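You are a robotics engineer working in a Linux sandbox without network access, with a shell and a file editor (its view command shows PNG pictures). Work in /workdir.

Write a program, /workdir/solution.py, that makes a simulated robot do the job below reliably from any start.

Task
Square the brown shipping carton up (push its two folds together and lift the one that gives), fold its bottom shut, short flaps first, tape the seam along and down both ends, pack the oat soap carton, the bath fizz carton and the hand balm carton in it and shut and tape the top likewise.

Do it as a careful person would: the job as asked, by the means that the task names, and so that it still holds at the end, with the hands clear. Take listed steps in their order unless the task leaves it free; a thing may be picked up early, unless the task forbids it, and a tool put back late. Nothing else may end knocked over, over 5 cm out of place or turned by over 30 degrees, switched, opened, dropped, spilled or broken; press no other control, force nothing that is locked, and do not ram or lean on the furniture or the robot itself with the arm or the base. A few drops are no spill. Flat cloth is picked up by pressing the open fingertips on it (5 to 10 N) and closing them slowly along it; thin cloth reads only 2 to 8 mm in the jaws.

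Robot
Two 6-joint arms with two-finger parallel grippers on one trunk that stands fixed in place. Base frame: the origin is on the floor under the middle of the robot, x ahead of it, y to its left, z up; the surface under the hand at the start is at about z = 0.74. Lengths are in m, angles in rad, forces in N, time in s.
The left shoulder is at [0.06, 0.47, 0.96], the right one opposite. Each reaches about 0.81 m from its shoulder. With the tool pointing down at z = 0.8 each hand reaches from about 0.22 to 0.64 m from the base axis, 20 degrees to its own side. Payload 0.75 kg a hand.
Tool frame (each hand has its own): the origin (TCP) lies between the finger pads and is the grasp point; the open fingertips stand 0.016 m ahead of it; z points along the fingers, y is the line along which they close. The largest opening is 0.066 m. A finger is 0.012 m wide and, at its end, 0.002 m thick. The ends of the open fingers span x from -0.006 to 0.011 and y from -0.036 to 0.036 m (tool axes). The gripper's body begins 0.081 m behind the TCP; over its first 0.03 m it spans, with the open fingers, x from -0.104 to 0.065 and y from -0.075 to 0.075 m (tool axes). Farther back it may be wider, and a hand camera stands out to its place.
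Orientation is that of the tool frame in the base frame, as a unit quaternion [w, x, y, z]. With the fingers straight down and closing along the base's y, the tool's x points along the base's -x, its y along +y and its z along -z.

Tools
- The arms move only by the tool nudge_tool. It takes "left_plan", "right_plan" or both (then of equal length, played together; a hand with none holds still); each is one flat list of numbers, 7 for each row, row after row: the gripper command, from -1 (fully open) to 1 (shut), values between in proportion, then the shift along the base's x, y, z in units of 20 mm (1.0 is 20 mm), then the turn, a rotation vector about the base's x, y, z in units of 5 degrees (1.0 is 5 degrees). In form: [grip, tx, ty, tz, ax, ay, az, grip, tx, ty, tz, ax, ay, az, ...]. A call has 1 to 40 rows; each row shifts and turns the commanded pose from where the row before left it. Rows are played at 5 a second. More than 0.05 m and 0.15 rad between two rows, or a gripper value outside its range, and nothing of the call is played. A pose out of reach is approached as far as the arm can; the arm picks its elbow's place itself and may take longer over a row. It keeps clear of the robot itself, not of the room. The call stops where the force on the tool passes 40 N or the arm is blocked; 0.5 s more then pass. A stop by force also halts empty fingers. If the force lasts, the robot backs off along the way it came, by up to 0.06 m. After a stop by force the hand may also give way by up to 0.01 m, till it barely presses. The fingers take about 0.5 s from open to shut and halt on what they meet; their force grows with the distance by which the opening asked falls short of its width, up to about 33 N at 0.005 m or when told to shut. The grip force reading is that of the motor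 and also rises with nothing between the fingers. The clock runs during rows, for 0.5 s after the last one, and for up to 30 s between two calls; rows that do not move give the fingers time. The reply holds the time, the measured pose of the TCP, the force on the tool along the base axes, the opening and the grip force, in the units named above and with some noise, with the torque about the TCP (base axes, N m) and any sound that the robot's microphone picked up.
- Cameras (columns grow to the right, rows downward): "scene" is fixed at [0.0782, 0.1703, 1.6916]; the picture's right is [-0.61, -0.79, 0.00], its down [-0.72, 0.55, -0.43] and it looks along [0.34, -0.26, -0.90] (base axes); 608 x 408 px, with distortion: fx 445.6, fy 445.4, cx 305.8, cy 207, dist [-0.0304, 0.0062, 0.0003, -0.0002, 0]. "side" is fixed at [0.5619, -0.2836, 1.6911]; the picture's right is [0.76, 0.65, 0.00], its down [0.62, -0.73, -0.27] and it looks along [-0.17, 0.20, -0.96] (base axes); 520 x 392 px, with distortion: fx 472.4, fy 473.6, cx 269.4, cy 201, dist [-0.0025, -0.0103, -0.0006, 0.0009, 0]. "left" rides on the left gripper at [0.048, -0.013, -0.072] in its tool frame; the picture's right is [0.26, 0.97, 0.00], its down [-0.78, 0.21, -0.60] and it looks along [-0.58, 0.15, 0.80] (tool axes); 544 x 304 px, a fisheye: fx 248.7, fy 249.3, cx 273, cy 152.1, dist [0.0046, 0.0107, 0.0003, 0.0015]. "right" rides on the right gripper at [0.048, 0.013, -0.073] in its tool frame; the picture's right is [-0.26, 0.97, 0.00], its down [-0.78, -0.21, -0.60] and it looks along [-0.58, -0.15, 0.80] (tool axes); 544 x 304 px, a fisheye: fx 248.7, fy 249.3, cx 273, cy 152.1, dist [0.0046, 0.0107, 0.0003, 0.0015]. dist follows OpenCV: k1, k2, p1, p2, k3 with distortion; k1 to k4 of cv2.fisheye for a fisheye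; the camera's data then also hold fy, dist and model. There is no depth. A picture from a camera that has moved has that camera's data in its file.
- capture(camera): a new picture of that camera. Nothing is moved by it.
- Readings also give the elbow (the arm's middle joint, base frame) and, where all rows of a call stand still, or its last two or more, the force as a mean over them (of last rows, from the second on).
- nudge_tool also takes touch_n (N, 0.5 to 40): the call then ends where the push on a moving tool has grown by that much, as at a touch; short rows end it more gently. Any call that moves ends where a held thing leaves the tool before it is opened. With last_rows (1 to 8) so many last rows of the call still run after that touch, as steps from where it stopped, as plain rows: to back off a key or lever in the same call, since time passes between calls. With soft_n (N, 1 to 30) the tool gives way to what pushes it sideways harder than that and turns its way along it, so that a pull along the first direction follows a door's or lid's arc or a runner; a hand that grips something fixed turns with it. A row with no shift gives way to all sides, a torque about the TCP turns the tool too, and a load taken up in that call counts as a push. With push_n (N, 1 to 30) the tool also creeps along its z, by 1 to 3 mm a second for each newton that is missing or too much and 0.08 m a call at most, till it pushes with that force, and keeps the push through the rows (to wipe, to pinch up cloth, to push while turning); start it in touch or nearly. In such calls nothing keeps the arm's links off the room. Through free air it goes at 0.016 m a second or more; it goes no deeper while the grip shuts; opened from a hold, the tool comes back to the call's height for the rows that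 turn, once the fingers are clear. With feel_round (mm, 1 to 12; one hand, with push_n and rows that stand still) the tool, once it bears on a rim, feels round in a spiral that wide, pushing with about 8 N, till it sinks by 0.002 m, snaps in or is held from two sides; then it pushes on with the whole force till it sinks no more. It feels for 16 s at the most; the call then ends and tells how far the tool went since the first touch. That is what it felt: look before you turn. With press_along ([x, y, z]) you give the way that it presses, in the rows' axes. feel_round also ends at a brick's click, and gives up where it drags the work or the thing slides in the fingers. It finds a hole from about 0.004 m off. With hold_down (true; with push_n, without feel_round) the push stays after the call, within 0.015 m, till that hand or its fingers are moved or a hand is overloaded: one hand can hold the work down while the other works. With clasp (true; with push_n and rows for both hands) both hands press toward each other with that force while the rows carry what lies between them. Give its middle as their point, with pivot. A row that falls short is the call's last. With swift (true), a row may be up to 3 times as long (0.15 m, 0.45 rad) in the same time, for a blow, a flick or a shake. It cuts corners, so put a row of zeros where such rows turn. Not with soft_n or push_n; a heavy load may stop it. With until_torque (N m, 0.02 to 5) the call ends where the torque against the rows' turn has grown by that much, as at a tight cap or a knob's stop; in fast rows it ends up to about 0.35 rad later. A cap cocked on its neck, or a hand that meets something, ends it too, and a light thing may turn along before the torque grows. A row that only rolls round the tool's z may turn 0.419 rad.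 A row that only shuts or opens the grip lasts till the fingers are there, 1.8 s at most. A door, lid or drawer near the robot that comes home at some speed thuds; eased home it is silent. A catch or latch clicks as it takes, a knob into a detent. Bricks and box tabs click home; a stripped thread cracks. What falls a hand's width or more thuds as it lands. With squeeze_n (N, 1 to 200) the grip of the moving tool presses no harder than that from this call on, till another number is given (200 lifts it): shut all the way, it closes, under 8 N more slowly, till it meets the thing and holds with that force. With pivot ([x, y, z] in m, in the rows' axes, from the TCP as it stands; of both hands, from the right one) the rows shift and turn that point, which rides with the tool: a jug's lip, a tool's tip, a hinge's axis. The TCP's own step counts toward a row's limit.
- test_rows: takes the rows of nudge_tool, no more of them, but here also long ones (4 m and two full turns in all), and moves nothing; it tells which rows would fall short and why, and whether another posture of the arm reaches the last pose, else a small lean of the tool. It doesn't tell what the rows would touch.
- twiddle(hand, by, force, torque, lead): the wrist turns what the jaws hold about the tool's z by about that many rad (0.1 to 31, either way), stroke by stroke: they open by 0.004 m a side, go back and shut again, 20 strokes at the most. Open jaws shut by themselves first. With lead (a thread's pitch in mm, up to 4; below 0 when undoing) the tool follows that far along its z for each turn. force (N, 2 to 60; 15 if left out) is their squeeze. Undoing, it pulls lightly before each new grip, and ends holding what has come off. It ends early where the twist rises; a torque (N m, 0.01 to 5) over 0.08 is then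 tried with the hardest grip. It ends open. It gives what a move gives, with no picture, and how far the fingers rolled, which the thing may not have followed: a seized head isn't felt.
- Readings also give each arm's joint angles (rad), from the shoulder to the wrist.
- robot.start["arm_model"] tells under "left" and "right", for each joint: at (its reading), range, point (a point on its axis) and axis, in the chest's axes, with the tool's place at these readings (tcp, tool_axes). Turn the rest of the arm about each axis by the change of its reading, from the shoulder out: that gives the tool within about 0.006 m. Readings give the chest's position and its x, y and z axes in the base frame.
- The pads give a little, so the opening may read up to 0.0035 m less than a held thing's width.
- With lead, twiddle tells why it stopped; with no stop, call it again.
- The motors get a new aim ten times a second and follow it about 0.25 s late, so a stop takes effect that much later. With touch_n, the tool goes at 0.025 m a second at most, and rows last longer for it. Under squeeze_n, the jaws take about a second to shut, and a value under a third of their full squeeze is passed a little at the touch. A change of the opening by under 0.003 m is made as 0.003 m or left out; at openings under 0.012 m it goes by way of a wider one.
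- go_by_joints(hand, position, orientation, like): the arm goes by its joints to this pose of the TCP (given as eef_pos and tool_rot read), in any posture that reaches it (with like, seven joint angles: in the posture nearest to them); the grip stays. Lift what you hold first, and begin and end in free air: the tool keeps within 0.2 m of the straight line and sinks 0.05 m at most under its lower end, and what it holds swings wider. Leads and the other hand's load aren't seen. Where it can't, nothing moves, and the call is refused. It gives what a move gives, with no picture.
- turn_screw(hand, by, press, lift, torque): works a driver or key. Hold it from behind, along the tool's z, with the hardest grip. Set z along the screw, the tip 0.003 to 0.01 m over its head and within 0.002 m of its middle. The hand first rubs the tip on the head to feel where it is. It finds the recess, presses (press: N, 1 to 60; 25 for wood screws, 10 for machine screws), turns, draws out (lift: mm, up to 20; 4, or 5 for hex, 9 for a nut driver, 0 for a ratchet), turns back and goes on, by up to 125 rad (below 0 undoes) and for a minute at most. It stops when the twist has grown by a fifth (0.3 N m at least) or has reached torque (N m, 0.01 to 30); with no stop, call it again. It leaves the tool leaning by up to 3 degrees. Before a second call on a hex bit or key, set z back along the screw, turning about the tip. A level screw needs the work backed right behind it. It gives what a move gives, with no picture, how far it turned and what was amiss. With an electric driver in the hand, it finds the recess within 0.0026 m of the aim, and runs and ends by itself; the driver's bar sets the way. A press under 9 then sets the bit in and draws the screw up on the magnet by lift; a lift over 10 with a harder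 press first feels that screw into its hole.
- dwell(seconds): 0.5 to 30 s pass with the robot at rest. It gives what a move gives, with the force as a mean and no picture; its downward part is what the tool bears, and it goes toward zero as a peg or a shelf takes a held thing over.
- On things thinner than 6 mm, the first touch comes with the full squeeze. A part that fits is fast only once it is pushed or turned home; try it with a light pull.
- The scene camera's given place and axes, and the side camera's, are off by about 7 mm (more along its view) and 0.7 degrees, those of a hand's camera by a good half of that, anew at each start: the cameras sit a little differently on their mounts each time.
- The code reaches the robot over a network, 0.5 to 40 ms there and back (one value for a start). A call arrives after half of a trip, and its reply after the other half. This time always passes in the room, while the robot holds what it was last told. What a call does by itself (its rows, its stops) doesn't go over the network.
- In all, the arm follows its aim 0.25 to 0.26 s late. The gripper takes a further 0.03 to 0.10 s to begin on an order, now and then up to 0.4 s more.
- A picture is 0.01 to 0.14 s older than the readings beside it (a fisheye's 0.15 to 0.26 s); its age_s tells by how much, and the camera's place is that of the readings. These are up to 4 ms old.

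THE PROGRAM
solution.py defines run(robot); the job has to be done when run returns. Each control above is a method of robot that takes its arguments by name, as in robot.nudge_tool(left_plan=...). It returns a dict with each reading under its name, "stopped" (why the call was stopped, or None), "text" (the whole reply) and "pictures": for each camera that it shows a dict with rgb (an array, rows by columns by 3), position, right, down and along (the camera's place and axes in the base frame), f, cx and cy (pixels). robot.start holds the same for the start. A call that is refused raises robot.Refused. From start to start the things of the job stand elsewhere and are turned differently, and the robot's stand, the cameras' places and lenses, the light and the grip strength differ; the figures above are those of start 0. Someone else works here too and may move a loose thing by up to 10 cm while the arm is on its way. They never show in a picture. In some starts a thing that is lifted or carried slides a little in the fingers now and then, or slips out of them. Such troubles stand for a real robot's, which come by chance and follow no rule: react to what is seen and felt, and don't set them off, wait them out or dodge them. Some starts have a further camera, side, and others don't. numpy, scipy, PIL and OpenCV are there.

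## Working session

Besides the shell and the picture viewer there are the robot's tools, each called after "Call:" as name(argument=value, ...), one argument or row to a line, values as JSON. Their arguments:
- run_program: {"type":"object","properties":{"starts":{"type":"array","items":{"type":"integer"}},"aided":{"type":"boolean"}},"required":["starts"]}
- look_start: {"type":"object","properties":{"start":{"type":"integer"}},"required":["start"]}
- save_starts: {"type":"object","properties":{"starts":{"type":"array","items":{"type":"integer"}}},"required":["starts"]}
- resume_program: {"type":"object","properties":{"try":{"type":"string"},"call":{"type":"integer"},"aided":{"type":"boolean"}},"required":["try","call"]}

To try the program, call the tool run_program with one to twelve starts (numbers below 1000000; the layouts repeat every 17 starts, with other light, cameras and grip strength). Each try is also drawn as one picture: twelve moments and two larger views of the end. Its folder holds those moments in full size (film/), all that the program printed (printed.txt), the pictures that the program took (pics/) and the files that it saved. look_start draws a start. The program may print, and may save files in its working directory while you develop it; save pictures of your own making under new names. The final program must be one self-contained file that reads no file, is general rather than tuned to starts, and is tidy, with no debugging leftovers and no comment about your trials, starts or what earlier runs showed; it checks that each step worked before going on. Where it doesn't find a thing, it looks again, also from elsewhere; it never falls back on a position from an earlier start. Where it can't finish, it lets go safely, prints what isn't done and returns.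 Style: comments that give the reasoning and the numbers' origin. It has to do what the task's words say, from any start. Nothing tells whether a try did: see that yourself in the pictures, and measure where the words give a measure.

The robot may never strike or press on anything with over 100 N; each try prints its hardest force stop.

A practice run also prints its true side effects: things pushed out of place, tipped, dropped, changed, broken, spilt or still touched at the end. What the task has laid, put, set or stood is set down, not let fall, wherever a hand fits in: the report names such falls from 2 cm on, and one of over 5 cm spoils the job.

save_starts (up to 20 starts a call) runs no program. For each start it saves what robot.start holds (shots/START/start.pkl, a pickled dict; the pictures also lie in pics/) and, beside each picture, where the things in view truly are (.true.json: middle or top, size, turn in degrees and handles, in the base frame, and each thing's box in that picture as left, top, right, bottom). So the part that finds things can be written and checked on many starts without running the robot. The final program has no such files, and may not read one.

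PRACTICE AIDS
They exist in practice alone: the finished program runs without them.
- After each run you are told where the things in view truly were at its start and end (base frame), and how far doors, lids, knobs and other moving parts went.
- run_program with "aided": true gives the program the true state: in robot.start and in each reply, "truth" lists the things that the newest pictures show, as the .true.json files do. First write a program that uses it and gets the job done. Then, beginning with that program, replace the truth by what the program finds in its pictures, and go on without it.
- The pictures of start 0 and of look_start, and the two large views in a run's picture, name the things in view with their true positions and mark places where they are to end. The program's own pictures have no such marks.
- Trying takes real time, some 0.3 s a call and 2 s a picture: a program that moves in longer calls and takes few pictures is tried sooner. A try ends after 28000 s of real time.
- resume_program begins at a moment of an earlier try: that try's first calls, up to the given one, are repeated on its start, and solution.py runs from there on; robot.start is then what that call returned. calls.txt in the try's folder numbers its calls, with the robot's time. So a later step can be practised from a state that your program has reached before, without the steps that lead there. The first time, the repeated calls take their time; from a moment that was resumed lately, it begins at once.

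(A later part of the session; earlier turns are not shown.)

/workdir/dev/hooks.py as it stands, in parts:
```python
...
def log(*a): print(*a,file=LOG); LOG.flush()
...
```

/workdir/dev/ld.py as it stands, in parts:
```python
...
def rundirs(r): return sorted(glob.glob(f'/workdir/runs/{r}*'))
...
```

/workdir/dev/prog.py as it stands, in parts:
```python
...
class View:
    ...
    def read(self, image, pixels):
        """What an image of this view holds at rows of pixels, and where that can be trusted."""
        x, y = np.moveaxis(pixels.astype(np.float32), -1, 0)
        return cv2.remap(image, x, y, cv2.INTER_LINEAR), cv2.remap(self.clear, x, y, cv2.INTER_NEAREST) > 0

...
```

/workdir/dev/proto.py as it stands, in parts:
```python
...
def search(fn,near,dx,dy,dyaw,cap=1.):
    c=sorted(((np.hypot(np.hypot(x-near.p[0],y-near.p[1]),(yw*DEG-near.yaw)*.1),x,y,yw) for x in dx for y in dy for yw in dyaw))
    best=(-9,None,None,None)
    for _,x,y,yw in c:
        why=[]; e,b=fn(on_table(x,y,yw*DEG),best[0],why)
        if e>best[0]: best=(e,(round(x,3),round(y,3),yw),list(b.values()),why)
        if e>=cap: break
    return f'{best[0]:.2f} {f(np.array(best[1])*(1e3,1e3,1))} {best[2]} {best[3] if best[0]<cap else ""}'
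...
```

Call:
run_program(
  starts=[1,5,6,9,11,12,15,16],
  aided=true,
)

```text
start 1: the program ran to its end; ended at 2014 s after 1415 calls; force stops 0; side effects: none; picture: runs/069_start1/film.png
truly, at the start (base frame, m): brown shipping carton middle [0.395, -0.142, 0.742], turned -52.0 degrees; oat soap carton middle [0.567, 0.205, 0.764], turned 145.0 degrees; brown shipping carton inside top [0.36, -0.17, 0.818], turned -52.0 degrees; bath fizz carton middle [0.507, 0.147, 0.768], turned 145.0 degrees; hand balm carton middle [0.465, 0.078, 0.765], turned 145.0 degrees; brown shipping carton front bottom flap middle [0.325, -0.197, 0.742], turned to 0.0 degrees (shut 90.0, open 0.0); brown shipping carton left wall middle [0.373, -0.115, 0.748], turned to 2.0 degrees (shut 90.0, open 0.0); brown shipping carton left bottom flap middle [0.306, -0.167, 0.748], turned to 0.0 degrees (shut 90.0, open 0.0); brown shipping carton back wall middle [0.487, -0.261, 0.751], turned to 178.0 degrees (shut 90.0, open 0.0); brown shipping carton back bottom flap middle [0.417, -0.315, 0.751], turned to 0.0 degrees (shut 90.0, open 0.0); brown shipping carton left top flap middle [0.44, -0.062, 0.748], turned to 0.0 degrees (shut 90.0, open 0.0); brown shipping carton front top flap middle [0.465, -0.088, 0.742], turned to 0.0 degrees (shut 90.0, open 0.0); brown shipping carton right wall middle [0.509, -0.288, 0.744], turned to 2.0 degrees (shut 90.0, open 0.0); brown shipping carton right bottom flap middle [0.442, -0.341, 0.744], turned to -0.0 degrees (shut 90.0, open 0.0); brown shipping carton back top flap middle [0.557, -0.206, 0.751], turned to 0.0 degrees (shut 90.0, open 0.0); brown shipping carton right top flap middle [0.576, -0.236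, 0.744], turned to -0.0 degrees (shut 90.0, open 0.0)
truly, at the end (base frame, m): brown shipping carton middle [0.425, -0.091, 0.792], turned -39.0 degrees; oat soap carton middle [0.327, -0.08, 0.763], turned -128.0 degrees; brown shipping carton inside top [0.376, -0.151, 0.748], turned -39.0 degrees; bath fizz carton middle [0.379, -0.135, 0.763], turned -131.0 degrees; hand balm carton middle [0.308, -0.09, 0.798], turned -128.0 degrees; brown shipping carton left top flap middle [0.319, -0.104, 0.851], turned to 72.2 degrees (shut 90.0, open 0.0); brown shipping carton right top flap middle [0.435, -0.199, 0.833], turned to 99.4 degrees (shut 90.0, open 0.0); brown shipping carton back top flap middle [0.331, -0.212, 0.881], turned to 1.2 degrees (shut 90.0, open 0.0); brown shipping carton left wall middle [0.29, -0.082, 0.792], turned to 88.9 degrees (shut 90.0, open 0.0); brown shipping carton right wall middle [0.464, -0.222, 0.792], turned to 88.9 degrees (shut 90.0, open 0.0); brown shipping carton front top flap middle [0.424, -0.092, 0.881], turned to 1.4 degrees (shut 90.0, open 0.0); brown shipping carton back wall middle [0.33, -0.213, 0.792], turned to 91.1 degrees (shut 90.0, open 0.0); brown shipping carton left bottom flap middle [0.32, -0.105, 0.745], turned to 89.7 degrees (shut 90.0, open 0.0); brown shipping carton right bottom flap middle [0.434, -0.199, 0.745], turned to 89.7 degrees (shut 90.0, open 0.0); brown shipping carton back bottom flap middle [0.354, -0.183, 0.742], turned to 90.0 degrees (shut 90.0, open 0.0); brown shipping carton front bottom flap middle [0.401, -0.121, 0.742], turned to 90.0 degrees (shut 90.0, open 0.0)
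truly, parts that move: brown shipping carton front bottom flap turns from 90 (shut) to 0 (open) degrees: 0 at the start, 0 to 90.6 on the way, 90 at the end; brown shipping carton left wall turns from 90 (shut) to 0 (open) degrees: 2 at the start, 2 to 135 on the way, 88.9 at the end; brown shipping carton left bottom flap turns from 90 (shut) to 0 (open) degrees: 0 at the start, 0 to 161.4 on the way, 89.7 at the end; brown shipping carton back wall turns from 90 (shut) to 0 (open) degrees: 178 at the start, 45 to 178 on the way, 91.1 at the end; brown shipping carton back bottom flap turns from 90 (shut) to 0 (open) degrees: 0 at the start, 0 to 90.5 on the way, 90 at the end; brown shipping carton left top flap turns from 90 (shut) to 0 (open) degrees: 0 at the start, -0.7 to 120.4 on the way, 72.2 at the end; brown shipping carton front top flap turns from 90 (shut) to 0 (open) degrees: 0 at the start, -0.4 to 5.5 on the way, 1.4 at the end; brown shipping carton right wall turns from 90 (shut) to 0 (open) degrees: 2 at the start, 2 to 135 on the way, 88.9 at the end
[#217 t285] Trouble while standing it on its top: cannot find the carton
[#920 t1285] Trouble while closing its top: stopped in row 6 (left hand): the arm was blocked; the commanded pose is now the measured one
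[#1115 t1579] Trouble while closing its top: the short flaps do not stay down
[#1199 t1697] Trouble while closing its top: something holds the left hand back
[#1288 t1829] Trouble while closing its top: something holds the left hand back
[#1414 t2013] Trouble while closing its top: the short flaps do not stay down
stopped at 1415
calls 1415 t 2013 wall 1889

start 5: the program ran to its end; ended at 1406 s after 986 calls; force stops 0; side effects: none; picture: runs/069_start5/film.png
truly, at the start (base frame, m): oat soap carton middle [0.558, 0.116, 0.764], turned 107.0 degrees; brown shipping carton inside top [0.454, -0.197, 0.818], turned -85.0 degrees; bath fizz carton middle [0.475, 0.106, 0.768], turned 107.0 degrees; hand balm carton middle [0.4, 0.078, 0.765], turned 107.0 degrees; brown shipping carton front bottom flap middle [0.41, -0.201, 0.742], turned to 0.0 degrees (shut 90.0, open 0.0); brown shipping carton left bottom flap middle [0.411, -0.166, 0.748], turned to 0.0 degrees (shut 90.0, open 0.0); brown shipping carton back bottom flap middle [0.423, -0.351, 0.751], turned to 0.0 degrees (shut 90.0, open 0.0); green work board middle [0.478, 0.102, 0.744], turned 107.0 degrees; brown shipping carton left wall middle [0.496, -0.159, 0.748], turned to 2.0 degrees (shut 90.0, open 0.0); brown shipping carton right bottom flap middle [0.43, -0.385, 0.744], turned to -0.0 degrees (shut 90.0, open 0.0); brown shipping carton back wall middle [0.511, -0.343, 0.751], turned to 178.0 degrees (shut 90.0, open 0.0); brown shipping carton right wall middle [0.514, -0.378, 0.744], turned to 2.0 degrees (shut 90.0, open 0.0); brown shipping carton left top flap middle [0.58, -0.151, 0.748], turned to 0.0 degrees (shut 90.0, open 0.0); brown shipping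 carton front top flap middle [0.587, -0.186, 0.742], turned to 0.0 degrees (shut 90.0, open 0.0); brown shipping carton back top flap middle [0.6, -0.335, 0.751], turned to 0.0 degrees (shut 90.0, open 0.0); brown shipping carton right top flap middle [0.599, -0.371, 0.744], turned to -0.0 degrees (shut 90.0, open 0.0)
truly, at the end (base frame, m): brown shipping carton middle [0.437, -0.074, 0.792], turned -37.0 degrees; oat soap carton middle [0.383, -0.095, 0.763], turned -126.0 degrees; brown shipping carton inside top [0.391, -0.135, 0.748], turned -37.0 degrees; bath fizz carton middle [0.422, -0.137, 0.766], turned -126.0 degrees; hand balm carton middle [0.385, -0.135, 0.8], turned -128.0 degrees; brown shipping carton back top flap middle [0.372, -0.17, 0.843], turned to 90.2 degrees (shut 90.0, open 0.0); brown shipping carton back wall middle [0.349, -0.2, 0.792], turned to 92.5 degrees (shut 90.0, open 0.0); brown shipping carton right top flap middle [0.451, -0.183, 0.839], turned to 90.2 degrees (shut 90.0, open 0.0); brown shipping carton right wall middle [0.482, -0.205, 0.792], turned to 87.5 degrees (shut 90.0, open 0.0); brown shipping carton left top flap middle [0.335, -0.092, 0.839], turned to 90.3 degrees (shut 90.0, open 0.0); brown shipping carton front top flap middle [0.414, -0.104, 0.843], turned to 90.3 degrees (shut 90.0, open 0.0); brown shipping carton back bottom flap middle [0.372, -0.17, 0.742], turned to 90.0 degrees (shut 90.0, open 0.0)
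truly, parts that move: brown shipping carton front bottom flap turns from 90 (shut) to 0 (open) degrees: 0 at the start, 0 to 90.4 on the way, 90 at the end; brown shipping carton left bottom flap turns from 90 (shut) to 0 (open) degrees: 0 at the start, 0 to 156.2 on the way, 89.7 at the end; brown shipping carton back bottom flap turns from 90 (shut) to 0 (open) degrees: 0 at the start, 0 to 90.4 on the way, 90 at the end; brown shipping carton left wall turns from 90 (shut) to 0 (open) degrees: 2 at the start, 2 to 135 on the way, 87.5 at the end; brown shipping carton right bottom flap turns from 90 (shut) to 0 (open) degrees: -0 at the start, -0 to 160 on the way, 89.7 at the end; brown shipping carton back wall turns from 90 (shut) to 0 (open) degrees: 178 at the start, 45 to 178 on the way, 92.5 at the end; brown shipping carton right wall turns from 90 (shut) to 0 (open) degrees: 2 at the start, 2 to 135 on the way, 87.5 at the end; brown shipping carton left top flap turns from 90 (shut) to 0 (open) degrees: 0 at the start, -0.5 to 157.1 on the way, 90.3 at the end
[#986 t1406] The carton is packed and taped shut.
calls 986 t 1406 wall 1392

start 6: the program ran to its end; ended at 1276 s after 879 calls; force stops 0; side effects: oat soap carton was let fall 3 cm into its place; picture: runs/069_start6/film.png
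truly, at the start (base frame, m): brown shipping carton middle [0.362, -0.246, 0.742], turned -79.0 degrees; oat soap carton middle [0.33, 0.123, 0.764], turned -120.0 degrees; brown shipping carton inside top [0.318, -0.255, 0.818], turned -79.0 degrees; bath fizz carton middle [0.393, 0.069, 0.768], turned -120.0 degrees; hand balm carton middle [0.465, 0.032, 0.765], turned -120.0 degrees; green work board middle [0.394, 0.074, 0.744], turned -120.0 degrees; brown shipping carton back wall middle [0.391, -0.393, 0.751], turned to 178.0 degrees (shut 90.0, open 0.0); brown shipping carton back top flap middle [0.478, -0.376, 0.751], turned to 0.0 degrees (shut 90.0, open 0.0); brown shipping carton left wall middle [0.355, -0.211, 0.748], turned to 2.0 degrees (shut 90.0, open 0.0); brown shipping carton right wall middle [0.398, -0.428, 0.744], turned to 2.0 degrees (shut 90.0, open 0.0); brown shipping carton right top flap middle [0.481, -0.411, 0.744], turned to -0.0 degrees (shut 90.0, open 0.0); brown shipping carton left bottom flap middle [0.272, -0.228, 0.748], turned to 0.0 degrees (shut 90.0, open 0.0); brown shipping carton left top flap middle [0.438, -0.195, 0.748], turned to 0.0 degrees (shut 90.0, open 0.0); brown shipping carton back bottom flap middle [0.304, -0.41, 0.751], turned to 0.0 degrees (shut 90.0, open 0.0); carton leaflet middle [0.665, -0.308, 0.873], turned -90.0 degrees; brown shipping carton right bottom flap middle [0.315, -0.444, 0.744], turned to -0.0 degrees (shut 90.0, open 0.0)
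truly, at the end (base frame, m): brown shipping carton middle [0.439, -0.084, 0.792], turned -35.0 degrees; oat soap carton middle [0.393, -0.108, 0.762], turned -125.0 degrees; brown shipping carton inside top [0.394, -0.147, 0.748], turned -35.0 degrees; bath fizz carton middle [0.43, -0.148, 0.766], turned -125.0 degrees; hand balm carton middle [0.394, -0.142, 0.799], turned 55.0 degrees; brown shipping carton back top flap middle [0.376, -0.181, 0.843], turned to 90.3 degrees (shut 90.0, open 0.0); brown shipping carton back wall middle [0.354, -0.212, 0.792], turned to 91.9 degrees (shut 90.0, open 0.0); brown shipping carton right top flap middle [0.456, -0.192, 0.839], turned to 90.2 degrees (shut 90.0, open 0.0); brown shipping carton right wall middle [0.488, -0.213, 0.792], turned to 88.1 degrees (shut 90.0, open 0.0); brown shipping carton left top flap middle [0.337, -0.105, 0.839], turned to 90.3 degrees (shut 90.0, open 0.0); brown shipping carton front top flap middle [0.417, -0.115, 0.843], turned to 90.3 degrees (shut 90.0, open 0.0); brown shipping carton back bottom flap middle [0.376, -0.181, 0.742], turned to 90.0 degrees (shut 90.0, open 0.0); red tape gun middle [0.522, -0.653, 0.769], turned 1.0 degrees; carton leaflet middle [0.665, -0.308, 0.873], turned -90.0 degrees; brown shipping carton left wall middle [0.305, -0.084, 0.792], turned to 88.1 degrees (shut 90.0, open 0.0)
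truly, parts that move: brown shipping carton back wall turns from 90 (shut) to 0 (open) degrees: 178 at the start, 45 to 178 on the way, 91.9 at the end; brown shipping carton back top flap turns from 90 (shut) to 0 (open) degrees: 0 at the start, -1.9 to 90.4 on the way, 90.3 at the end; brown shipping carton left wall turns from 90 (shut) to 0 (open) degrees: 2 at the start, 2 to 135 on the way, 88.1 at the end; brown shipping carton right wall turns from 90 (shut) to 0 (open) degrees: 2 at the start, 2 to 135 on the way, 88.1 at the end; brown shipping carton right top flap turns from 90 (shut) to 0 (open) degrees: -0 at the start, -0.7 to 153.8 on the way, 90.2 at the end; brown shipping carton left bottom flap turns from 90 (shut) to 0 (open) degrees: 0 at the start, 0 to 158.9 on the way, 89.7 at the end; brown shipping carton left top flap turns from 90 (shut) to 0 (open) degrees: 0 at the start, -0.6 to 156.7 on the way, 90.3 at the end; brown shipping carton back bottom flap turns from 90 (shut) to 0 (open) degrees: 0 at the start, 0 to 90.4 on the way, 90 at the end
[#479 t691] Trouble while packing the bath fizz carton: the bath fizz carton slipped out of the right hand
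[#878 t1276] The carton is packed and taped shut.
calls 878 t 1276 wall 1332

start 9: the program ran to its end; ended at 1493 s after 1044 calls; force stops 0; side effects: ct fizz is still touched; picture: runs/069_start9/film.png
truly, at the start (base frame, m): brown shipping carton middle [0.43, -0.189, 0.742], turned -95.0 degrees; oat soap carton middle [0.419, 0.216, 0.764], turned 149.0 degrees; brown shipping carton inside top [0.386, -0.185, 0.818], turned -95.0 degrees; bath fizz carton middle [0.364, 0.153, 0.768], turned 149.0 degrees; hand balm carton middle [0.327, 0.082, 0.765], turned 149.0 degrees; brown shipping carton left bottom flap middle [0.349, -0.146, 0.748], turned to 0.0 degrees (shut 90.0, open 0.0); brown shipping carton front bottom flap middle [0.342, -0.181, 0.742], turned to 0.0 degrees (shut 90.0, open 0.0); brown shipping carton left wall middle [0.433, -0.154, 0.748], turned to 2.0 degrees (shut 90.0, open 0.0); brown shipping carton back bottom flap middle [0.327, -0.33, 0.751], turned to 0.0 degrees (shut 90.0, open 0.0); brown shipping carton left top flap middle [0.518, -0.162, 0.748], turned to 0.0 degrees (shut 90.0, open 0.0); brown shipping carton back wall middle [0.416, -0.339, 0.751], turned to 178.0 degrees (shut 90.0, open 0.0); brown shipping carton front top flap middle [0.518, -0.198, 0.742], turned to 0.0 degrees (shut 90.0, open 0.0); green work board middle [0.369, 0.152, 0.744], turned 149.0 degrees; brown shipping carton back top flap middle [0.504, -0.347, 0.751], turned to 0.0 degrees (shut 90.0, open 0.0); carton leaflet middle [0.692, -0.198, 0.873], turned -106.0 degrees; red tape gun middle [0.409, -0.575, 0.769], turned 1.0 degrees
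truly, at the end (base frame, m): brown shipping carton middle [0.369, -0.304, 0.792], turned -125.0 degrees; oat soap carton middle [0.341, -0.256, 0.762], turned 146.0 degrees; brown shipping carton inside top [0.306, -0.261, 0.748], turned -125.0 degrees; bath fizz carton middle [0.363, 0.155, 0.836], turned 149.0 degrees; hand balm carton middle [0.327, 0.082, 0.765], turned 149.0 degrees; green work board middle [0.369, 0.152, 0.744], turned 149.0 degrees; brown shipping carton back top flap middle [0.241, -0.219, 0.881], turned to 0.2 degrees (shut 90.0, open 0.0); brown shipping carton front top flap middle [0.369, -0.304, 0.881], turned to -0.4 degrees (shut 90.0, open 0.0); brown shipping carton left top flap middle [0.369, -0.169, 0.877], turned to -0.8 degrees (shut 90.0, open 0.0); brown shipping carton right top flap middle [0.241, -0.353, 0.877], turned to 0.2 degrees (shut 90.0, open 0.0); brown shipping carton back wall middle [0.241, -0.219, 0.792], turned to 91.0 degrees (shut 90.0, open 0.0); brown shipping carton left wall middle [0.369, -0.17, 0.792], turned to 89.0 degrees (shut 90.0, open 0.0); brown shipping carton right wall middle [0.241, -0.353, 0.792], turned to 89.0 degrees (shut 90.0, open 0.0); brown shipping carton back bottom flap middle [0.273, -0.241, 0.742], turned to 90.3 degrees (shut 90.0, open 0.0); brown shipping carton left bottom flap middle [0.347, -0.201, 0.746], turned to 90.0 degrees (shut 90.0, open 0.0); brown shipping carton front bottom flap middle [0.338, -0.283, 0.742], turned to 90.3 degrees (shut 90.0, open 0.0)
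truly, parts that move: brown shipping carton left bottom flap turns from 90 (shut) to 0 (open) degrees: 0 at the start, 0 to 159.6 on the way, 90 at the end; brown shipping carton front bottom flap turns from 90 (shut) to 0 (open) degrees: 0 at the start, 0 to 90.7 on the way, 90.3 at the end; brown shipping carton left wall turns from 90 (shut) to 0 (open) degrees: 2 at the start, 2 to 135 on the way, 89 at the end; brown shipping carton back bottom flap turns from 90 (shut) to 0 (open) degrees: 0 at the start, 0 to 90.6 on the way, 90.3 at the end; brown shipping carton left top flap turns from 90 (shut) to 0 (open) degrees: 0 at the start, -0.8 to 1.5 on the way, -0.8 at the end; brown shipping carton back wall turns from 90 (shut) to 0 (open) degrees: 178 at the start, 45 to 178 on the way, 91 at the end; brown shipping carton front top flap turns from 90 (shut) to 0 (open) degrees: 0 at the start, -1.4 to 2.5 on the way, -0.4 at the end; brown shipping carton back top flap turns from 90 (shut) to 0 (open) degrees: 0 at the start, -0.7 to 2.2 on the way, 0.2 at the end
[#172 t222] Trouble while standing it on its top: the hands have no room there
[#255 t332] Trouble while standing it on its top: cannot find the carton
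[#342 t444] Trouble while standing it on its top: cannot find the carton
[#402 t512] Trouble while squaring the carton up: the carton was not where it had been seen
[#462 t596] Trouble while standing it on its top: cannot find the carton
[#1042 t1492] Trouble while packing the bath fizz carton: the robot refused a move: it found no way there; nothing moved
stopped at 1043
calls 1043 t 1492 wall 1457

start 11: the program ran to its end; ended at 1826 s after 1299 calls; force stops 0; side effects: none; picture: runs/069_start11/film.png
truly, at the start (base frame, m): brown shipping carton middle [0.444, -0.161, 0.742], turned -120.0 degrees; oat soap carton middle [0.303, 0.085, 0.764], turned -73.0 degrees; brown shipping carton inside top [0.405, -0.139, 0.818], turned -120.0 degrees; bath fizz carton middle [0.386, 0.095, 0.768], turned -73.0 degrees; hand balm carton middle [0.46, 0.124, 0.765], turned -73.0 degrees; brown shipping carton back bottom flap middle [0.292, -0.246, 0.751], turned to 0.0 degrees (shut 90.0, open 0.0); brown shipping carton back wall middle [0.369, -0.291, 0.751], turned to 178.0 degrees (shut 90.0, open 0.0); brown shipping carton front bottom flap middle [0.367, -0.117, 0.742], turned to 0.0 degrees (shut 90.0, open 0.0); brown shipping carton left bottom flap middle [0.388, -0.088, 0.748], turned to 0.0 degrees (shut 90.0, open 0.0); brown shipping carton left wall middle [0.462, -0.131, 0.748], turned to 2.0 degrees (shut 90.0, open 0.0); green work board middle [0.382, 0.1, 0.744], turned -73.0 degrees; brown shipping carton right bottom flap middle [0.278, -0.278, 0.744], turned to -0.0 degrees (shut 90.0, open 0.0); brown shipping carton back top flap middle [0.445, -0.335, 0.751], turned to 0.0 degrees (shut 90.0, open 0.0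); brown shipping carton front top flap middle [0.521, -0.206, 0.742], turned to 0.0 degrees (shut 90.0, open 0.0); brown shipping carton left top flap middle [0.535, -0.173, 0.748], turned to 0.0 degrees (shut 90.0, open 0.0); carton leaflet middle [0.707, -0.169, 0.873], turned -92.0 degrees
truly, at the end (base frame, m): brown shipping carton middle [0.442, -0.083, 0.792], turned -35.0 degrees; oat soap carton middle [0.393, -0.107, 0.762], turned -126.0 degrees; brown shipping carton inside top [0.398, -0.145, 0.748], turned -35.0 degrees; bath fizz carton middle [0.431, -0.148, 0.766], turned 55.0 degrees; hand balm carton middle [0.395, -0.14, 0.799], turned 55.0 degrees; red tape gun middle [0.438, -0.561, 0.769], turned 5.0 degrees; brown shipping carton back top flap middle [0.376, -0.177, 0.843], turned to 90.3 degrees (shut 90.0, open 0.0); brown shipping carton back wall middle [0.354, -0.208, 0.792], turned to 90.5 degrees (shut 90.0, open 0.0); brown shipping carton left top flap middle [0.338, -0.103, 0.838], turned to 91.1 degrees (shut 90.0, open 0.0); brown shipping carton front top flap middle [0.42, -0.114, 0.843], turned to 90.4 degrees (shut 90.0, open 0.0); brown shipping carton back bottom flap middle [0.376, -0.177, 0.742], turned to 90.0 degrees (shut 90.0, open 0.0); brown shipping carton left wall middle [0.307, -0.081, 0.792], turned to 89.5 degrees (shut 90.0, open 0.0)
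truly, parts that move: brown shipping carton back bottom flap turns from 90 (shut) to 0 (open) degrees: 0 at the start, 0 to 90.8 on the way, 90 at the end; brown shipping carton back wall turns from 90 (shut) to 0 (open) degrees: 178 at the start, 45 to 178 on the way, 90.5 at the end; brown shipping carton front bottom flap turns from 90 (shut) to 0 (open) degrees: 0 at the start, 0 to 90.9 on the way, 90 at the end; brown shipping carton left bottom flap turns from 90 (shut) to 0 (open) degrees: 0 at the start, 0 to 157.5 on the way, 89.7 at the end; brown shipping carton left wall turns from 90 (shut) to 0 (open) degrees: 2 at the start, 2 to 135 on the way, 89.5 at the end; brown shipping carton right bottom flap turns from 90 (shut) to 0 (open) degrees: -0 at the start, -0 to 158.6 on the way, 89.9 at the end; brown shipping carton back top flap turns from 90 (shut) to 0 (open) degrees: 0 at the start, -0.8 to 90.5 on the way, 90.3 at the end; brown shipping carton front top flap turns from 90 (shut) to 0 (open) degrees: 0 at the start, -0.3 to 90.4 on the way, 90.4 at the end
[#82 t97] Trouble while squaring the carton up: something holds the left hand back
[#287 t403] Trouble while standing it on its top: the hands have no room there
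[#430 t586] Trouble while standing it on its top: the hands have no room there
[#705 t995] Trouble while closing its bottom: the tape gun slipped out of the right hand
[#961 t1343] Trouble while packing the hand balm carton: the hand balm carton slipped out of the left hand
[#1297 t1826] The carton is packed and taped shut.
calls 1297 t 1826 wall 1805

start 12: the program ran to its end; ended at 1305 s after 903 calls; force stops 0; side effects: none; picture: runs/069_start12/film.png
truly, at the start (base frame, m): brown shipping carton middle [0.453, -0.174, 0.742], turned -102.0 degrees; oat soap carton middle [0.42, 0.045, 0.764], turned -25.0 degrees; brown shipping carton inside top [0.41, -0.165, 0.818], turned -102.0 degrees; bath fizz carton middle [0.468, 0.113, 0.768], turned -25.0 degrees; hand balm carton middle [0.497, 0.188, 0.765], turned -25.0 degrees; brown shipping carton front bottom flap middle [0.366, -0.156, 0.742], turned to 0.0 degrees (shut 90.0, open 0.0); brown shipping carton left bottom flap middle [0.377, -0.122, 0.748], turned to 0.0 degrees (shut 90.0, open 0.0); brown shipping carton left wall middle [0.46, -0.14, 0.748], turned to 2.0 degrees (shut 90.0, open 0.0); brown shipping carton back bottom flap middle [0.335, -0.303, 0.751], turned to 0.0 degrees (shut 90.0, open 0.0); brown shipping carton back wall middle [0.422, -0.321, 0.751], turned to 178.0 degrees (shut 90.0, open 0.0); brown shipping carton left top flap middle [0.543, -0.157, 0.748], turned to 0.0 degrees (shut 90.0, open 0.0); brown shipping carton front top flap middle [0.54, -0.192, 0.742], turned to 0.0 degrees (shut 90.0, open 0.0); green work board middle [0.462, 0.114, 0.744], turned -25.0 degrees; brown shipping carton back top flap middle [0.509, -0.339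, 0.751], turned to 0.0 degrees (shut 90.0, open 0.0); carton leaflet middle [0.766, -0.213, 0.873], turned -106.0 degrees
truly, at the end (base frame, m): brown shipping carton middle [0.428, -0.085, 0.792], turned -38.0 degrees; oat soap carton middle [0.379, -0.112, 0.762], turned 52.0 degrees; brown shipping carton inside top [0.381, -0.146, 0.748], turned -38.0 degrees; bath fizz carton middle [0.416, -0.151, 0.766], turned 53.0 degrees; hand balm carton middle [0.383, -0.141, 0.799], turned 54.0 degrees; brown shipping carton back top flap middle [0.363, -0.18, 0.843], turned to 90.3 degrees (shut 90.0, open 0.0); brown shipping carton back wall middle [0.339, -0.211, 0.792], turned to 92.5 degrees (shut 90.0, open 0.0); brown shipping carton front top flap middle [0.405, -0.115, 0.843], turned to 90.4 degrees (shut 90.0, open 0.0); brown shipping carton left top flap middle [0.326, -0.102, 0.838], turned to 91.9 degrees (shut 90.0, open 0.0); brown shipping carton back bottom flap middle [0.363, -0.18, 0.742], turned to 90.0 degrees (shut 90.0, open 0.0); red tape gun middle [0.564, -0.61, 0.769], turned 2.0 degrees
truly, parts that move: brown shipping carton front bottom flap turns from 90 (shut) to 0 (open) degrees: 0 at the start, 0 to 90.4 on the way, 90 at the end; brown shipping carton left bottom flap turns from 90 (shut) to 0 (open) degrees: 0 at the start, 0 to 159.4 on the way, 89.7 at the end; brown shipping carton left wall turns from 90 (shut) to 0 (open) degrees: 2 at the start, 2 to 135 on the way, 87.5 at the end; brown shipping carton back bottom flap turns from 90 (shut) to 0 (open) degrees: 0 at the start, 0 to 90.3 on the way, 90 at the end; brown shipping carton back wall turns from 90 (shut) to 0 (open) degrees: 178 at the start, 45 to 178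 on the way, 92.5 at the end; brown shipping carton left top flap turns from 90 (shut) to 0 (open) degrees: 0 at the start, -0.6 to 163.7 on the way, 91.9 at the end; brown shipping carton front top flap turns from 90 (shut) to 0 (open) degrees: 0 at the start, 0 to 90.4 on the way, 90.4 at the end; brown shipping carton back top flap turns from 90 (shut) to 0 (open) degrees: 0 at the start, -1.6 to 90.4 on the way, 90.3 at the end
[#903 t1305] The carton is packed and taped shut.
calls 903 t 1305 wall 1320

start 15: the program ran to its end; ended at 1627 s after 1118 calls; force stops 0; side effects: none; picture: runs/069_start15/film.png
truly, at the start (base frame, m): brown shipping carton middle [0.343, -0.114, 0.742], turned -117.0 degrees; oat soap carton middle [0.345, 0.173, 0.764], turned -71.0 degrees; brown shipping carton inside top [0.303, -0.094, 0.818], turned -117.0 degrees; bath fizz carton middle [0.427, 0.185, 0.768], turned -71.0 degrees; hand balm carton middle [0.501, 0.215, 0.765], turned -71.0 degrees; green work board middle [0.424, 0.189, 0.744], turned -71.0 degrees; brown shipping carton front top flap middle [0.423, -0.154, 0.742], turned to 0.0 degrees (shut 90.0, open 0.0); brown shipping carton left top flap middle [0.435, -0.121, 0.748], turned to 0.0 degrees (shut 90.0, open 0.0); brown shipping carton back top flap middle [0.355, -0.288, 0.751], turned to 0.0 degrees (shut 90.0, open 0.0); brown shipping carton left wall middle [0.359, -0.083, 0.748], turned to 2.0 degrees (shut 90.0, open 0.0); brown shipping carton back wall middle [0.276, -0.248, 0.751], turned to 178.0 degrees (shut 90.0, open 0.0); carton leaflet middle [0.61, -0.245, 0.873], turned -89.0 degrees; brown shipping carton front bottom flap middle [0.264,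 -0.075, 0.742], turned to 0.0 degrees (shut 90.0, open 0.0); brown shipping carton left bottom flap middle [0.283, -0.045, 0.748], turned to 0.0 degrees (shut 90.0, open 0.0); brown shipping carton back bottom flap middle [0.196, -0.208, 0.751], turned to 0.0 degrees (shut 90.0, open 0.0)
truly, at the end (base frame, m): brown shipping carton middle [0.417, -0.095, 0.792], turned -44.0 degrees; oat soap carton middle [0.365, -0.115, 0.762], turned -135.0 degrees; brown shipping carton inside top [0.364, -0.151, 0.748], turned -44.0 degrees; bath fizz carton middle [0.397, -0.157, 0.766], turned -134.0 degrees; hand balm carton middle [0.368, -0.143, 0.8], turned -133.0 degrees; brown shipping carton back top flap middle [0.34, -0.181, 0.843], turned to 90.3 degrees (shut 90.0, open 0.0); brown shipping carton right top flap middle [0.418, -0.204, 0.839], turned to 90.5 degrees (shut 90.0, open 0.0); brown shipping carton back wall middle [0.314, -0.209, 0.792], turned to 91.4 degrees (shut 90.0, open 0.0); brown shipping carton right wall middle [0.447, -0.229, 0.792], turned to 88.6 degrees (shut 90.0, open 0.0); red tape gun middle [0.481, -0.603, 0.769], turned -6.0 degrees; brown shipping carton front top flap middle [0.391, -0.123, 0.843], turned to 90.3 degrees (shut 90.0, open 0.0); brown shipping carton left top flap middle [0.313, -0.101, 0.839], turned to 90.8 degrees (shut 90.0, open 0.0); brown shipping carton back bottom flap middle [0.34, -0.181, 0.742], turned to 90.0 degrees (shut 90.0, open 0.0); green work board middle [0.424, 0.189, 0.744], turned -71.0 degrees; carton leaflet middle [0.61, -0.245, 0.873], turned -89.0 degrees
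truly, parts that move: brown shipping carton front top flap turns from 90 (shut) to 0 (open) degrees: 0 at the start, -0.2 to 90.4 on the way, 90.3 at the end; brown shipping carton left top flap turns from 90 (shut) to 0 (open) degrees: 0 at the start, -0.5 to 157.6 on the way, 90.8 at the end; brown shipping carton back top flap turns from 90 (shut) to 0 (open) degrees: 0 at the start, -3.4 to 90.4 on the way, 90.3 at the end; brown shipping carton left wall turns from 90 (shut) to 0 (open) degrees: 2 at the start, 2 to 135 on the way, 88.6 at the end; brown shipping carton back wall turns from 90 (shut) to 0 (open) degrees: 178 at the start, 45 to 178 on the way, 91.4 at the end; brown shipping carton front bottom flap turns from 90 (shut) to 0 (open) degrees: 0 at the start, 0 to 90.6 on the way, 90 at the end; brown shipping carton left bottom flap turns from 90 (shut) to 0 (open) degrees: 0 at the start, 0 to 159.1 on the way, 89.7 at the end; brown shipping carton back bottom flap turns from 90 (shut) to 0 (open) degrees: 0 at the start, 0 to 90.5 on the way, 90 at the end
[#406 t576] The tape does not cover the seam and both ends.
[#618 t918] Trouble while turning it over: cannot find the carton
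[#638 t940] Trouble while turning it over: cannot find the carton
[#1118 t1627] The carton is packed and taped shut.
calls 1118 t 1627 wall 1652

start 16: the program ran to its end; ended at 1821 s after 1289 calls; force stops 0; side effects: none; picture: runs/069_start16/film.png
truly, at the start (base frame, m): brown shipping carton middle [0.347, -0.189, 0.742], turned -97.0 degrees; oat soap carton middle [0.523, 0.086, 0.764], turned 82.0 degrees; brown shipping carton inside top [0.303, -0.184, 0.818], turned -97.0 degrees; bath fizz carton middle [0.444, 0.112, 0.768], turned 82.0 degrees; hand balm carton middle [0.364, 0.119, 0.765], turned 82.0 degrees; brown shipping carton left wall middle [0.351, -0.155, 0.748], turned to 2.0 degrees (shut 90.0, open 0.0); brown shipping carton left top flap middle [0.436, -0.165, 0.748], turned to 0.0 degrees (shut 90.0, open 0.0); brown shipping carton back wall middle [0.329, -0.338, 0.751], turned to 178.0 degrees (shut 90.0, open 0.0); brown shipping carton front top flap middle [0.435, -0.2, 0.742], turned to 0.0 degrees (shut 90.0, open 0.0); brown shipping carton left bottom flap middle [0.267, -0.144, 0.748], turned to 0.0 degrees (shut 90.0, open 0.0); brown shipping carton front bottom flap middle [0.259, -0.178, 0.742], turned to 0.0 degrees (shut 90.0, open 0.0); brown shipping carton back top flap middle [0.417, -0.349, 0.751], turned to 0.0 degrees (shut 90.0, open 0.0); brown shipping carton back bottom flap middle [0.24, -0.327, 0.751], turned to 0.0 degrees (shut 90.0, open 0.0); green work board middle [0.445, 0.107, 0.744], turned 82.0 degrees; carton leaflet middle [0.641, -0.271, 0.873], turned -98.0 degrees
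truly, at the end (base frame, m): brown shipping carton middle [0.422, -0.081, 0.792], turned -37.0 degrees; oat soap carton middle [0.373, -0.109, 0.762], turned -128.0 degrees; brown shipping carton inside top [0.376, -0.143, 0.748], turned -37.0 degrees; bath fizz carton middle [0.409, -0.148, 0.766], turned -128.0 degrees; hand balm carton middle [0.372, -0.14, 0.799], turned 53.0 degrees; brown shipping carton back top flap middle [0.353, -0.174, 0.843], turned to 90.5 degrees (shut 90.0, open 0.0); brown shipping carton back wall middle [0.33, -0.204, 0.792], turned to 90.1 degrees (shut 90.0, open 0.0); brown shipping carton right top flap middle [0.435, -0.187, 0.837], turned to 93.2 degrees (shut 90.0, open 0.0); red tape gun middle [0.483, -0.581, 0.769], turned -1.0 degrees; brown shipping carton right wall middle [0.465, -0.21, 0.792], turned to 89.9 degrees (shut 90.0, open 0.0); brown shipping carton front top flap middle [0.399, -0.112, 0.843], turned to 90.5 degrees (shut 90.0, open 0.0); brown shipping carton left top flap middle [0.317, -0.099, 0.837], turned to 93.2 degrees (shut 90.0, open 0.0); brown shipping carton back bottom flap middle [0.353, -0.174, 0.742], turned to 90.0 degrees (shut 90.0, open 0.0); carton leaflet middle [0.641, -0.271, 0.873], turned -98.0 degrees
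truly, parts that move: brown shipping carton left wall turns from 90 (shut) to 0 (open) degrees: 2 at the start, 2 to 135 on the way, 89.9 at the end; brown shipping carton left top flap turns from 90 (shut) to 0 (open) degrees: 0 at the start, -0.7 to 157.8 on the way, 93.2 at the end; brown shipping carton back wall turns from 90 (shut) to 0 (open) degrees: 178 at the start, 45 to 178 on the way, 90.1 at the end; brown shipping carton front top flap turns from 90 (shut) to 0 (open) degrees: 0 at the start, -0.2 to 90.8 on the way, 90.5 at the end; brown shipping carton left bottom flap turns from 90 (shut) to 0 (open) degrees: 0 at the start, 0 to 155.1 on the way, 89.7 at the end; brown shipping carton front bottom flap turns from 90 (shut) to 0 (open) degrees: 0 at the start, 0 to 91.1 on the way, 90 at the end; brown shipping carton back top flap turns from 90 (shut) to 0 (open) degrees: 0 at the start, -0.9 to 90.8 on the way, 90.5 at the end; brown shipping carton back bottom flap turns from 90 (shut) to 0 (open) degrees: 0 at the start, 0 to 91.1 on the way, 90 at the end
[#221 t285] Trouble while standing it on its top: cannot find the carton
[#752 t1040] Trouble while packing the bath fizz carton: stopped in row 7 (left hand): the force on the tool changed by as much as was asked; the commanded pose now lies on the row's line, as far along as the tool got
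[#1289 t1822] The carton is packed and taped shut.
calls 1289 t 1822 wall 1764
```

```bash
cd /workdir
cat > sf <<'E'
#!/bin/bash
# sf run_startN lo hi: compact log without travel and looks
awk -v lo=$2 -v hi=$3 '/^#/{n=substr($1,2)+0} n>=lo&&n<=hi' /workdir/runs/$1/log.txt | grep -v " go \|nu init\|ca init\|nu look\|nu stand_by\|nu follow\|^MARK" | sed "s/the commanded pose.*//; s/ red .*//; s/ flaps \[0 0 0 0\].*//; s/\[-0 /[0 /g; s/ -0\([] ]\)/ 0\1/g; s/0\.\([0-9][0-9][0-9]\)/\1/g; ${G:-s/ \(bath\|cart\|hand\|oat \)\[.*//}" | cut -c1-${W:-150}
E
chmod +x sf; ./sf 069_start1 185 235; echo; ./sf 069_start16 200 240
```

```text
   confirm lying found 0.73 off [1.1 1.0] -0.5 truth [3 11] -0.5
#188 nu carry:1445 t244 l[342 -035 821] e[0 1 -1][0 0 0] F[-1 1 2] w0 | r[449 -269 823] e[1 1 1][0 0 0] F[-3 0 2] w0 
#189 nu carry:1446 t246 r[449 -270 821] e[1 0 0][0 0 -0] F[0 -1 0] w0 
#190 nu carry:1447 t248 l[348 -051 823] e[0 -2 4][0 0 -0] F[-6 12 2] w0 | r[441 -258 817] e[-1 -1 -1][0 0 0] F[6 -14 1] w0 
#191 nu carry:1450 t249 l[348 -053 840] e[0 -4 3][0 0 -0] F[-2 6 0] w0 | r[438 -253 831] e[-5 4 -6][0 1 0] F[5 -8 -3] w0 
#192 nu carry:1452 t251 r[437 -252 837] e[-5 4 0][0 1 1] F[6 -8 -4] w0 
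#193 nu carry:1450 t253 l[345 -053 901] e[-2 -3 -1][0 0 -0] F[0 0 -1] w0 | r[425 -234 899] e[-18 22 -2][0 1 4] F[3 -1 -2] w0 
#194 nu carry:1450 t256 l[346 -054 929] e[-2 -4 1][0 0 -0] F[0 0 -2] w0 | r[424 -233 928] e[-18 23 0][0 1 4] F[3 0 -2] w0 
#195 nu carry:1450 t258 l[347 -053 933] e[-1 -3 4][0 0 -0] F[0 0 2] w0 | r[424 -234 929] e[-18 23 1][0 1 4] F[3 0 -1] w0 
#196 nu carry:1457 t261 l[348 -054 900] e[0 -4 8][-1 0 -0] F[-1 2 3] w0 | r[425 -235 900] e[-18 22 8][1 1 4] F[-6 -5 18] w0 
#197 nu carry:1458 t264 l[328 -004 989] e[1 0 -3][1 0 0] F[2 -1 -1] w0 | r[464 -305 988] e[1 -3 -4][0 1 -1] F[1 0 -1] w0 
   find bottom up n2 (0.06,) found 0.21 at [350 -125] -66.8 off [-44 -29] -1.3 truth [-6 -117] 0.2 h-1.1 skew 11.3
   find bottom up n4 (0.12,) found 0.17 at [350 -125] -66.8 off [-44 -29] -1.4 truth [-5 -117] 0.2 h-1.4 skew 11.1
   find bottom up n6 (0.2,) found 0.14 at [559 -340] -69.7 off [238 72] -4.3 truth [274 -8] -2.7 h1.5 skew -0.8
PRINT Trouble while standing it on its top: cannot find the carton
#218 ca peek:47 t285   C[389, -115, 742] y-67 t0 bB0 bT0 bW110 fB0 fT0 lB0 lT0 lW70 rB-0 rT-0 rW70
STEP standing it on its top recover wall 280s
#219 nu back_off:2238 t288 l[321 048 1.004] e[0 1 -4][0 0 0] F[2 -1 -1] w65 | r[345 -342 1.046] e[0 -2 1][0 0 0] F[2 0 0] w66 
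   find lying n4 (0.12,) found 0.74 at [399 -113] -66.6 off [-21 -3] -1.2 truth [2 10] 0.4 h1.6 skew 19.9
   find flat n4 (0.12,) found 0.12 at [480 -194] -71.6 off [87 37] -6.1 truth [108 53] -4.6 h0.1 skew 0.0
   find bottom up n4 (0.12,) found 0.26 at [387 -114] -52.5 off [-24 -14] 12.9 truth [-1 -78] 14.5 h-2.8 skew 13.1
   find lying n4 (0.12,) found 0.60 at [405 -125] -67.3 off [-7 -3] -1.8 truth [15 11] -0.3 h-2.8 skew 14.4
   find lying n4 (0.12,) found 0.74 at [398 -113] -66.6 off [-21 -4] -1.1 truth [1 10] 0.4 h1.7 skew 20.0
   find lying n4 (0.12,) found 0.75 at [398 -112] -66.5 off [-21 -4] -1.1 truth [1 10] 0.5 h1.8 skew 20.1
   find lying n4 (0.12,) found 0.21 at [400 -112] -66.6 off [-21 -2] -1.2 truth [1 11] 0.4 h-0.1 skew 47.3
   find lying n4 (0.12,) found 0.16 at [369 -126] -65.7 off [-21 -36] -0.2 truth [2 -23] 1.3 h2.7 skew 52.2
#235 ca peek:47 t303   C[389, -115, 742] y-67 t0 bB0 bT0 bW110 fB0 fT0 lB0 lT0 lW70 rB-0 rW70
STEP squaring the carton up square wall 299s

   find bottom up n2 (0.06,) found 0.13 at [355 -160] -56.8 off [-65 3] 38.3 truth [-24 -67] 32.2 h0.7 skew 18.8
   find bottom up n4 (0.12,) found 0.13 at [464 -180] -82.0 off [-54 113] 13.2 truth [-2 41] 7.0 h-1.8 skew 14.3
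   find bottom up n6 (0.2,) found 0.16 at [541 -418] -93.9 off [176 212] 1.3 truth [238 114] -4.9 h0.6 skew 15.8
PRINT Trouble while standing it on its top: cannot find the carton
#222 ca peek:47 t285   C[346, -184, 742] y-89 t0 bB0 bT0 bW107 fB0 fT1 lB0 lT0 lW73 rB-0 rW73
STEP squaring the carton up recover wall 270s
#223 nu back_off:2238 t288 l[281 -119 1.070] e[0 0 -7][1 0 0] F[2 -5 0] w66 | r[314 -357 1.081] e[0 0 -1][0 0 0] F[1 1 0] w66 
   find lying n4 (0.12,) found 0.70 at [349 -182] -88.1 off [-26 -25] 7.0 truth [-2 3] 0.9 h0.3 skew 16.7
   find flat n4 (0.12,) found 0.15 at [433 -84] -92.2 off [-131 51] 3.0 truth [-99 89] -3.2 h0.7 skew 0.0
   find bottom up n4 (0.12,) found 0.16 at [366 -237] -83.9 off [28 -3] 11.3 truth [54 -58] 5.1 h8.0 skew 4.7
   find lying n4 (0.12,) found 0.69 at [349 -182] -88.1 off [-26 -25] 7.0 truth [-2 3] 0.9 h0.3 skew 16.6
   find lying n4 (0.12,) found 0.68 at [349 -181] -88.1 off [-26 -25] 7.0 truth [-3 3] 0.9 h0.4 skew 16.8
   find lying n4 (0.12,) found 0.67 at [349 -181] -88.1 off [-26 -25] 7.1 truth [-3 3] 0.9 h0.6 skew 16.9
   find lying n4 (0.12,) found 0.19 at [433 -100] -104.9 off [-114 52] -9.7 truth [-82 88] -15.9 h7.8 skew 42.9
   find lying n4 (0.12,) found 0.19 at [346 -83] -90.1 off [-123 -36] 5.0 truth [-101 2] -1.1 h5.5 skew 86.3
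#236 ca peek:47 t298   C[346, -184, 742] y-89 t0 bB0 bT0 bW107 fB0 fT1 lB0 lT0 lW73 rB-0
STEP squaring the carton up square wall 286s
```

```bash
cd /workdir && cat > dev/su.py <<'E'
"""su.py run: stand-up attempts"""
from ld import *
import re
for d in rundirs(sys.argv[1]):
    L=open(d+'/log.txt').read().split('\n'); s=d.split('start')[-1]
    for k,l in enumerate(L):
        if not l.startswith('STEP standing it on its top roll'): continue
        j=next((j for j in range(k+1,len(L)) if L[j].startswith('STEP')),len(L)); seg=L[k:j]
        before=next(x for x in L[k::-1] if ' lW' in x); w0=re.search(r' lW(\d+)',before)[1]
        c=[i for i,x in enumerate(seg) if 'confirm' in x]
        shifts=len(c)-1
        ws=[re.search(r' lW(\d+)',x)[1] for x in seg[:c[-1]] if ' lW' in x] if c else []
        sk=[re.search(r'skew (\S+)',x)[1] for x in L[:k+(c[-1] if c else 0)] if 'find lying' in x]
        car=[x for x in seg[c[-1]:] if 'nu carry' in x and '|' in x] if c else []
        Fs=[' '.join(f"{np.linalg.norm(np.array(m.split(),float)):.0f}" for m in re.findall(r'F\[([^\]]*)\]',x)) for x in car[1:6]]
        after=[re.search(r' lW(\d+)',x)[1] for x in seg if ' lW' in x][-1:]
        print(s,seg[1].split()[0],'lW',w0,'shifts',shifts,ws[-1:],'seen',sk[-1:],'F',' / '.join(Fs),'->',after,next((x[43:75] for x in seg if x.startswith('PRINT')),'ok'))
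E
cd dev; python3 su.py 069; python3 su.py 067
```

```text
1 #130 lW 90 shifts 2 ['78'] seen ['12.1'] F 14 15 / 6 10 / 1 4 / 2 4 / 2 3 -> ['70']  cannot find the carton
1 #290 lW 92 shifts 0 ['92'] seen ['-1.3'] F 17 16 / 9 13 / 11 14 / 9 14 / 10 12 -> ['86'] ok
11 #239 lW 90 shifts 1 ['78'] seen ['11.7'] F 13 9 / 9 9 / 8 7 / 4 7 / 13 8 -> ['78']  the hands have no room there
11 #357 lW 92 shifts 2 ['78'] seen ['12.3'] F 14 10 / 8 8 / 13 6 / 10 8 / 4 2 -> ['78']  the hands have no room there
11 #502 lW 93 shifts 1 ['86'] seen ['5.2'] F 16 17 / 9 13 / 11 14 / 13 11 / 12 14 -> ['85'] ok
12 #136 lW 90 shifts 0 ['90'] seen ['0.3'] F 3 2 / 15 12 / 10 11 / 10 12 / 13 12 -> ['90'] ok
15 #150 lW 90 shifts 1 ['90'] seen ['1.0'] F 13 12 / 9 10 / 8 10 / 10 11 / 10 10 -> ['89'] ok
16 #125 lW 90 shifts 2 ['78'] seen ['12.1'] F 10 11 / 7 10 / 2 4 / 4 2 / 3 2 -> ['73']  cannot find the carton
16 #292 lW 92 shifts 0 ['92'] seen ['-2.2'] F 1 1 / 18 18 / 9 11 / 10 13 / 9 11 -> ['91'] ok
5 #121 lW 90 shifts 0 ['90'] seen ['-0.1'] F 12 13 / 9 11 / 10 15 / 9 11 / 10 13 -> ['87'] ok
6 #107 lW 90 shifts 0 ['90'] seen ['-0.5'] F 16 14 / 9 12 / 11 15 / 11 13 / 11 14 -> ['89'] ok
9 #123 lW 89 shifts 1 ['78'] seen ['11.5'] F 13 11 / 7 8 / 7 7 / 11 9 / 5 6 -> ['78']  the hands have no room there
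9 #188 lW 78 shifts 1 ['78'] seen ['11.4'] F 15 14 / 5 8 / 2 4 / 1 3 / 1 1 -> ['82']  cannot find the carton
9 #271 lW 82 shifts 1 ['78'] seen ['12.2'] F 2 1 / 15 15 / 5 8 / 2 3 / 2 2 -> ['72']  cannot find the carton
9 #418 lW 78 shifts 0 ['78'] seen ['70.5'] F 14 16 / 4 6 / 3 4 / 1 3 / 2 4 -> ['73']  cannot find the carton
9 #532 lW 92 shifts 1 ['87'] seen ['2.0'] F 2 3 / 15 15 / 9 12 / 10 13 / 11 13 -> ['88'] ok
10 #122 lW 90 shifts 0 ['90'] seen ['0.7'] F 8 8 / 6 7 / 7 8 / 7 9 / 7 8 -> ['90'] ok
11 #387 lW 90 shifts 2 ['85'] seen ['5.6'] F 11 8 / 6 8 / 8 8 / 7 7 / 7 6 -> ['83'] ok
12 #136 lW 90 shifts 0 ['90'] seen ['0.2'] F 1 2 / 8 8 / 6 8 / 5 7 / 7 9 -> ['88'] ok
14 #205 lW 90 shifts 1 ['90'] seen ['0.2'] F 8 6 / 6 8 / 6 8 / 6 9 / 5 8 -> ['88'] ok
16 #120 lW 90 shifts 2 ['78'] seen ['12.6'] F 6 19 / 3 6 / 2 3 / 3 2 / 3 2 -> ['81']  cannot find the carton
16 #233 lW 81 shifts 0 ['81'] seen ['79.9'] F 0 2 / 7 7 / 6 5 / 6 6 / 7 6 -> ['78'] ok
3 #140 lW 90 shifts 2 ['78'] seen ['11.2'] F 1 1 / 8 8 / 5 8 / 1 3 / 3 3 -> ['80']  cannot find the carton
3 #253 lW 80 shifts 0 ['80'] seen ['69.6'] F 9 8 / 6 7 / 7 7 / 10 9 / 10 7 -> ['80'] ok
4 #124 lW 90 shifts 0 ['90'] seen ['-0.7'] F 3 1 / 1 0 / 8 9 / 6 8 / 6 8 -> ['86'] ok
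5 #139 lW 90 shifts 0 ['90'] seen ['0.1'] F 2 1 / 10 8 / 5 7 / 5 8 / 6 8 -> ['88'] ok
6 #105 lW 90 shifts 0 ['90'] seen ['-0.5'] F 12 10 / 4 7 / 6 8 / 5 8 / 5 9 -> ['89'] ok
7 #122 lW 90 shifts 0 ['90'] seen ['-0.2'] F 10 9 / 8 9 / 7 7 / 8 8 / 7 8 -> ['88'] ok
9 #119 lW 90 shifts 1 ['80'] seen ['8.2'] F 12 10 / 5 10 / 6 9 / 8 10 / 8 9 -> ['79'] ok
```

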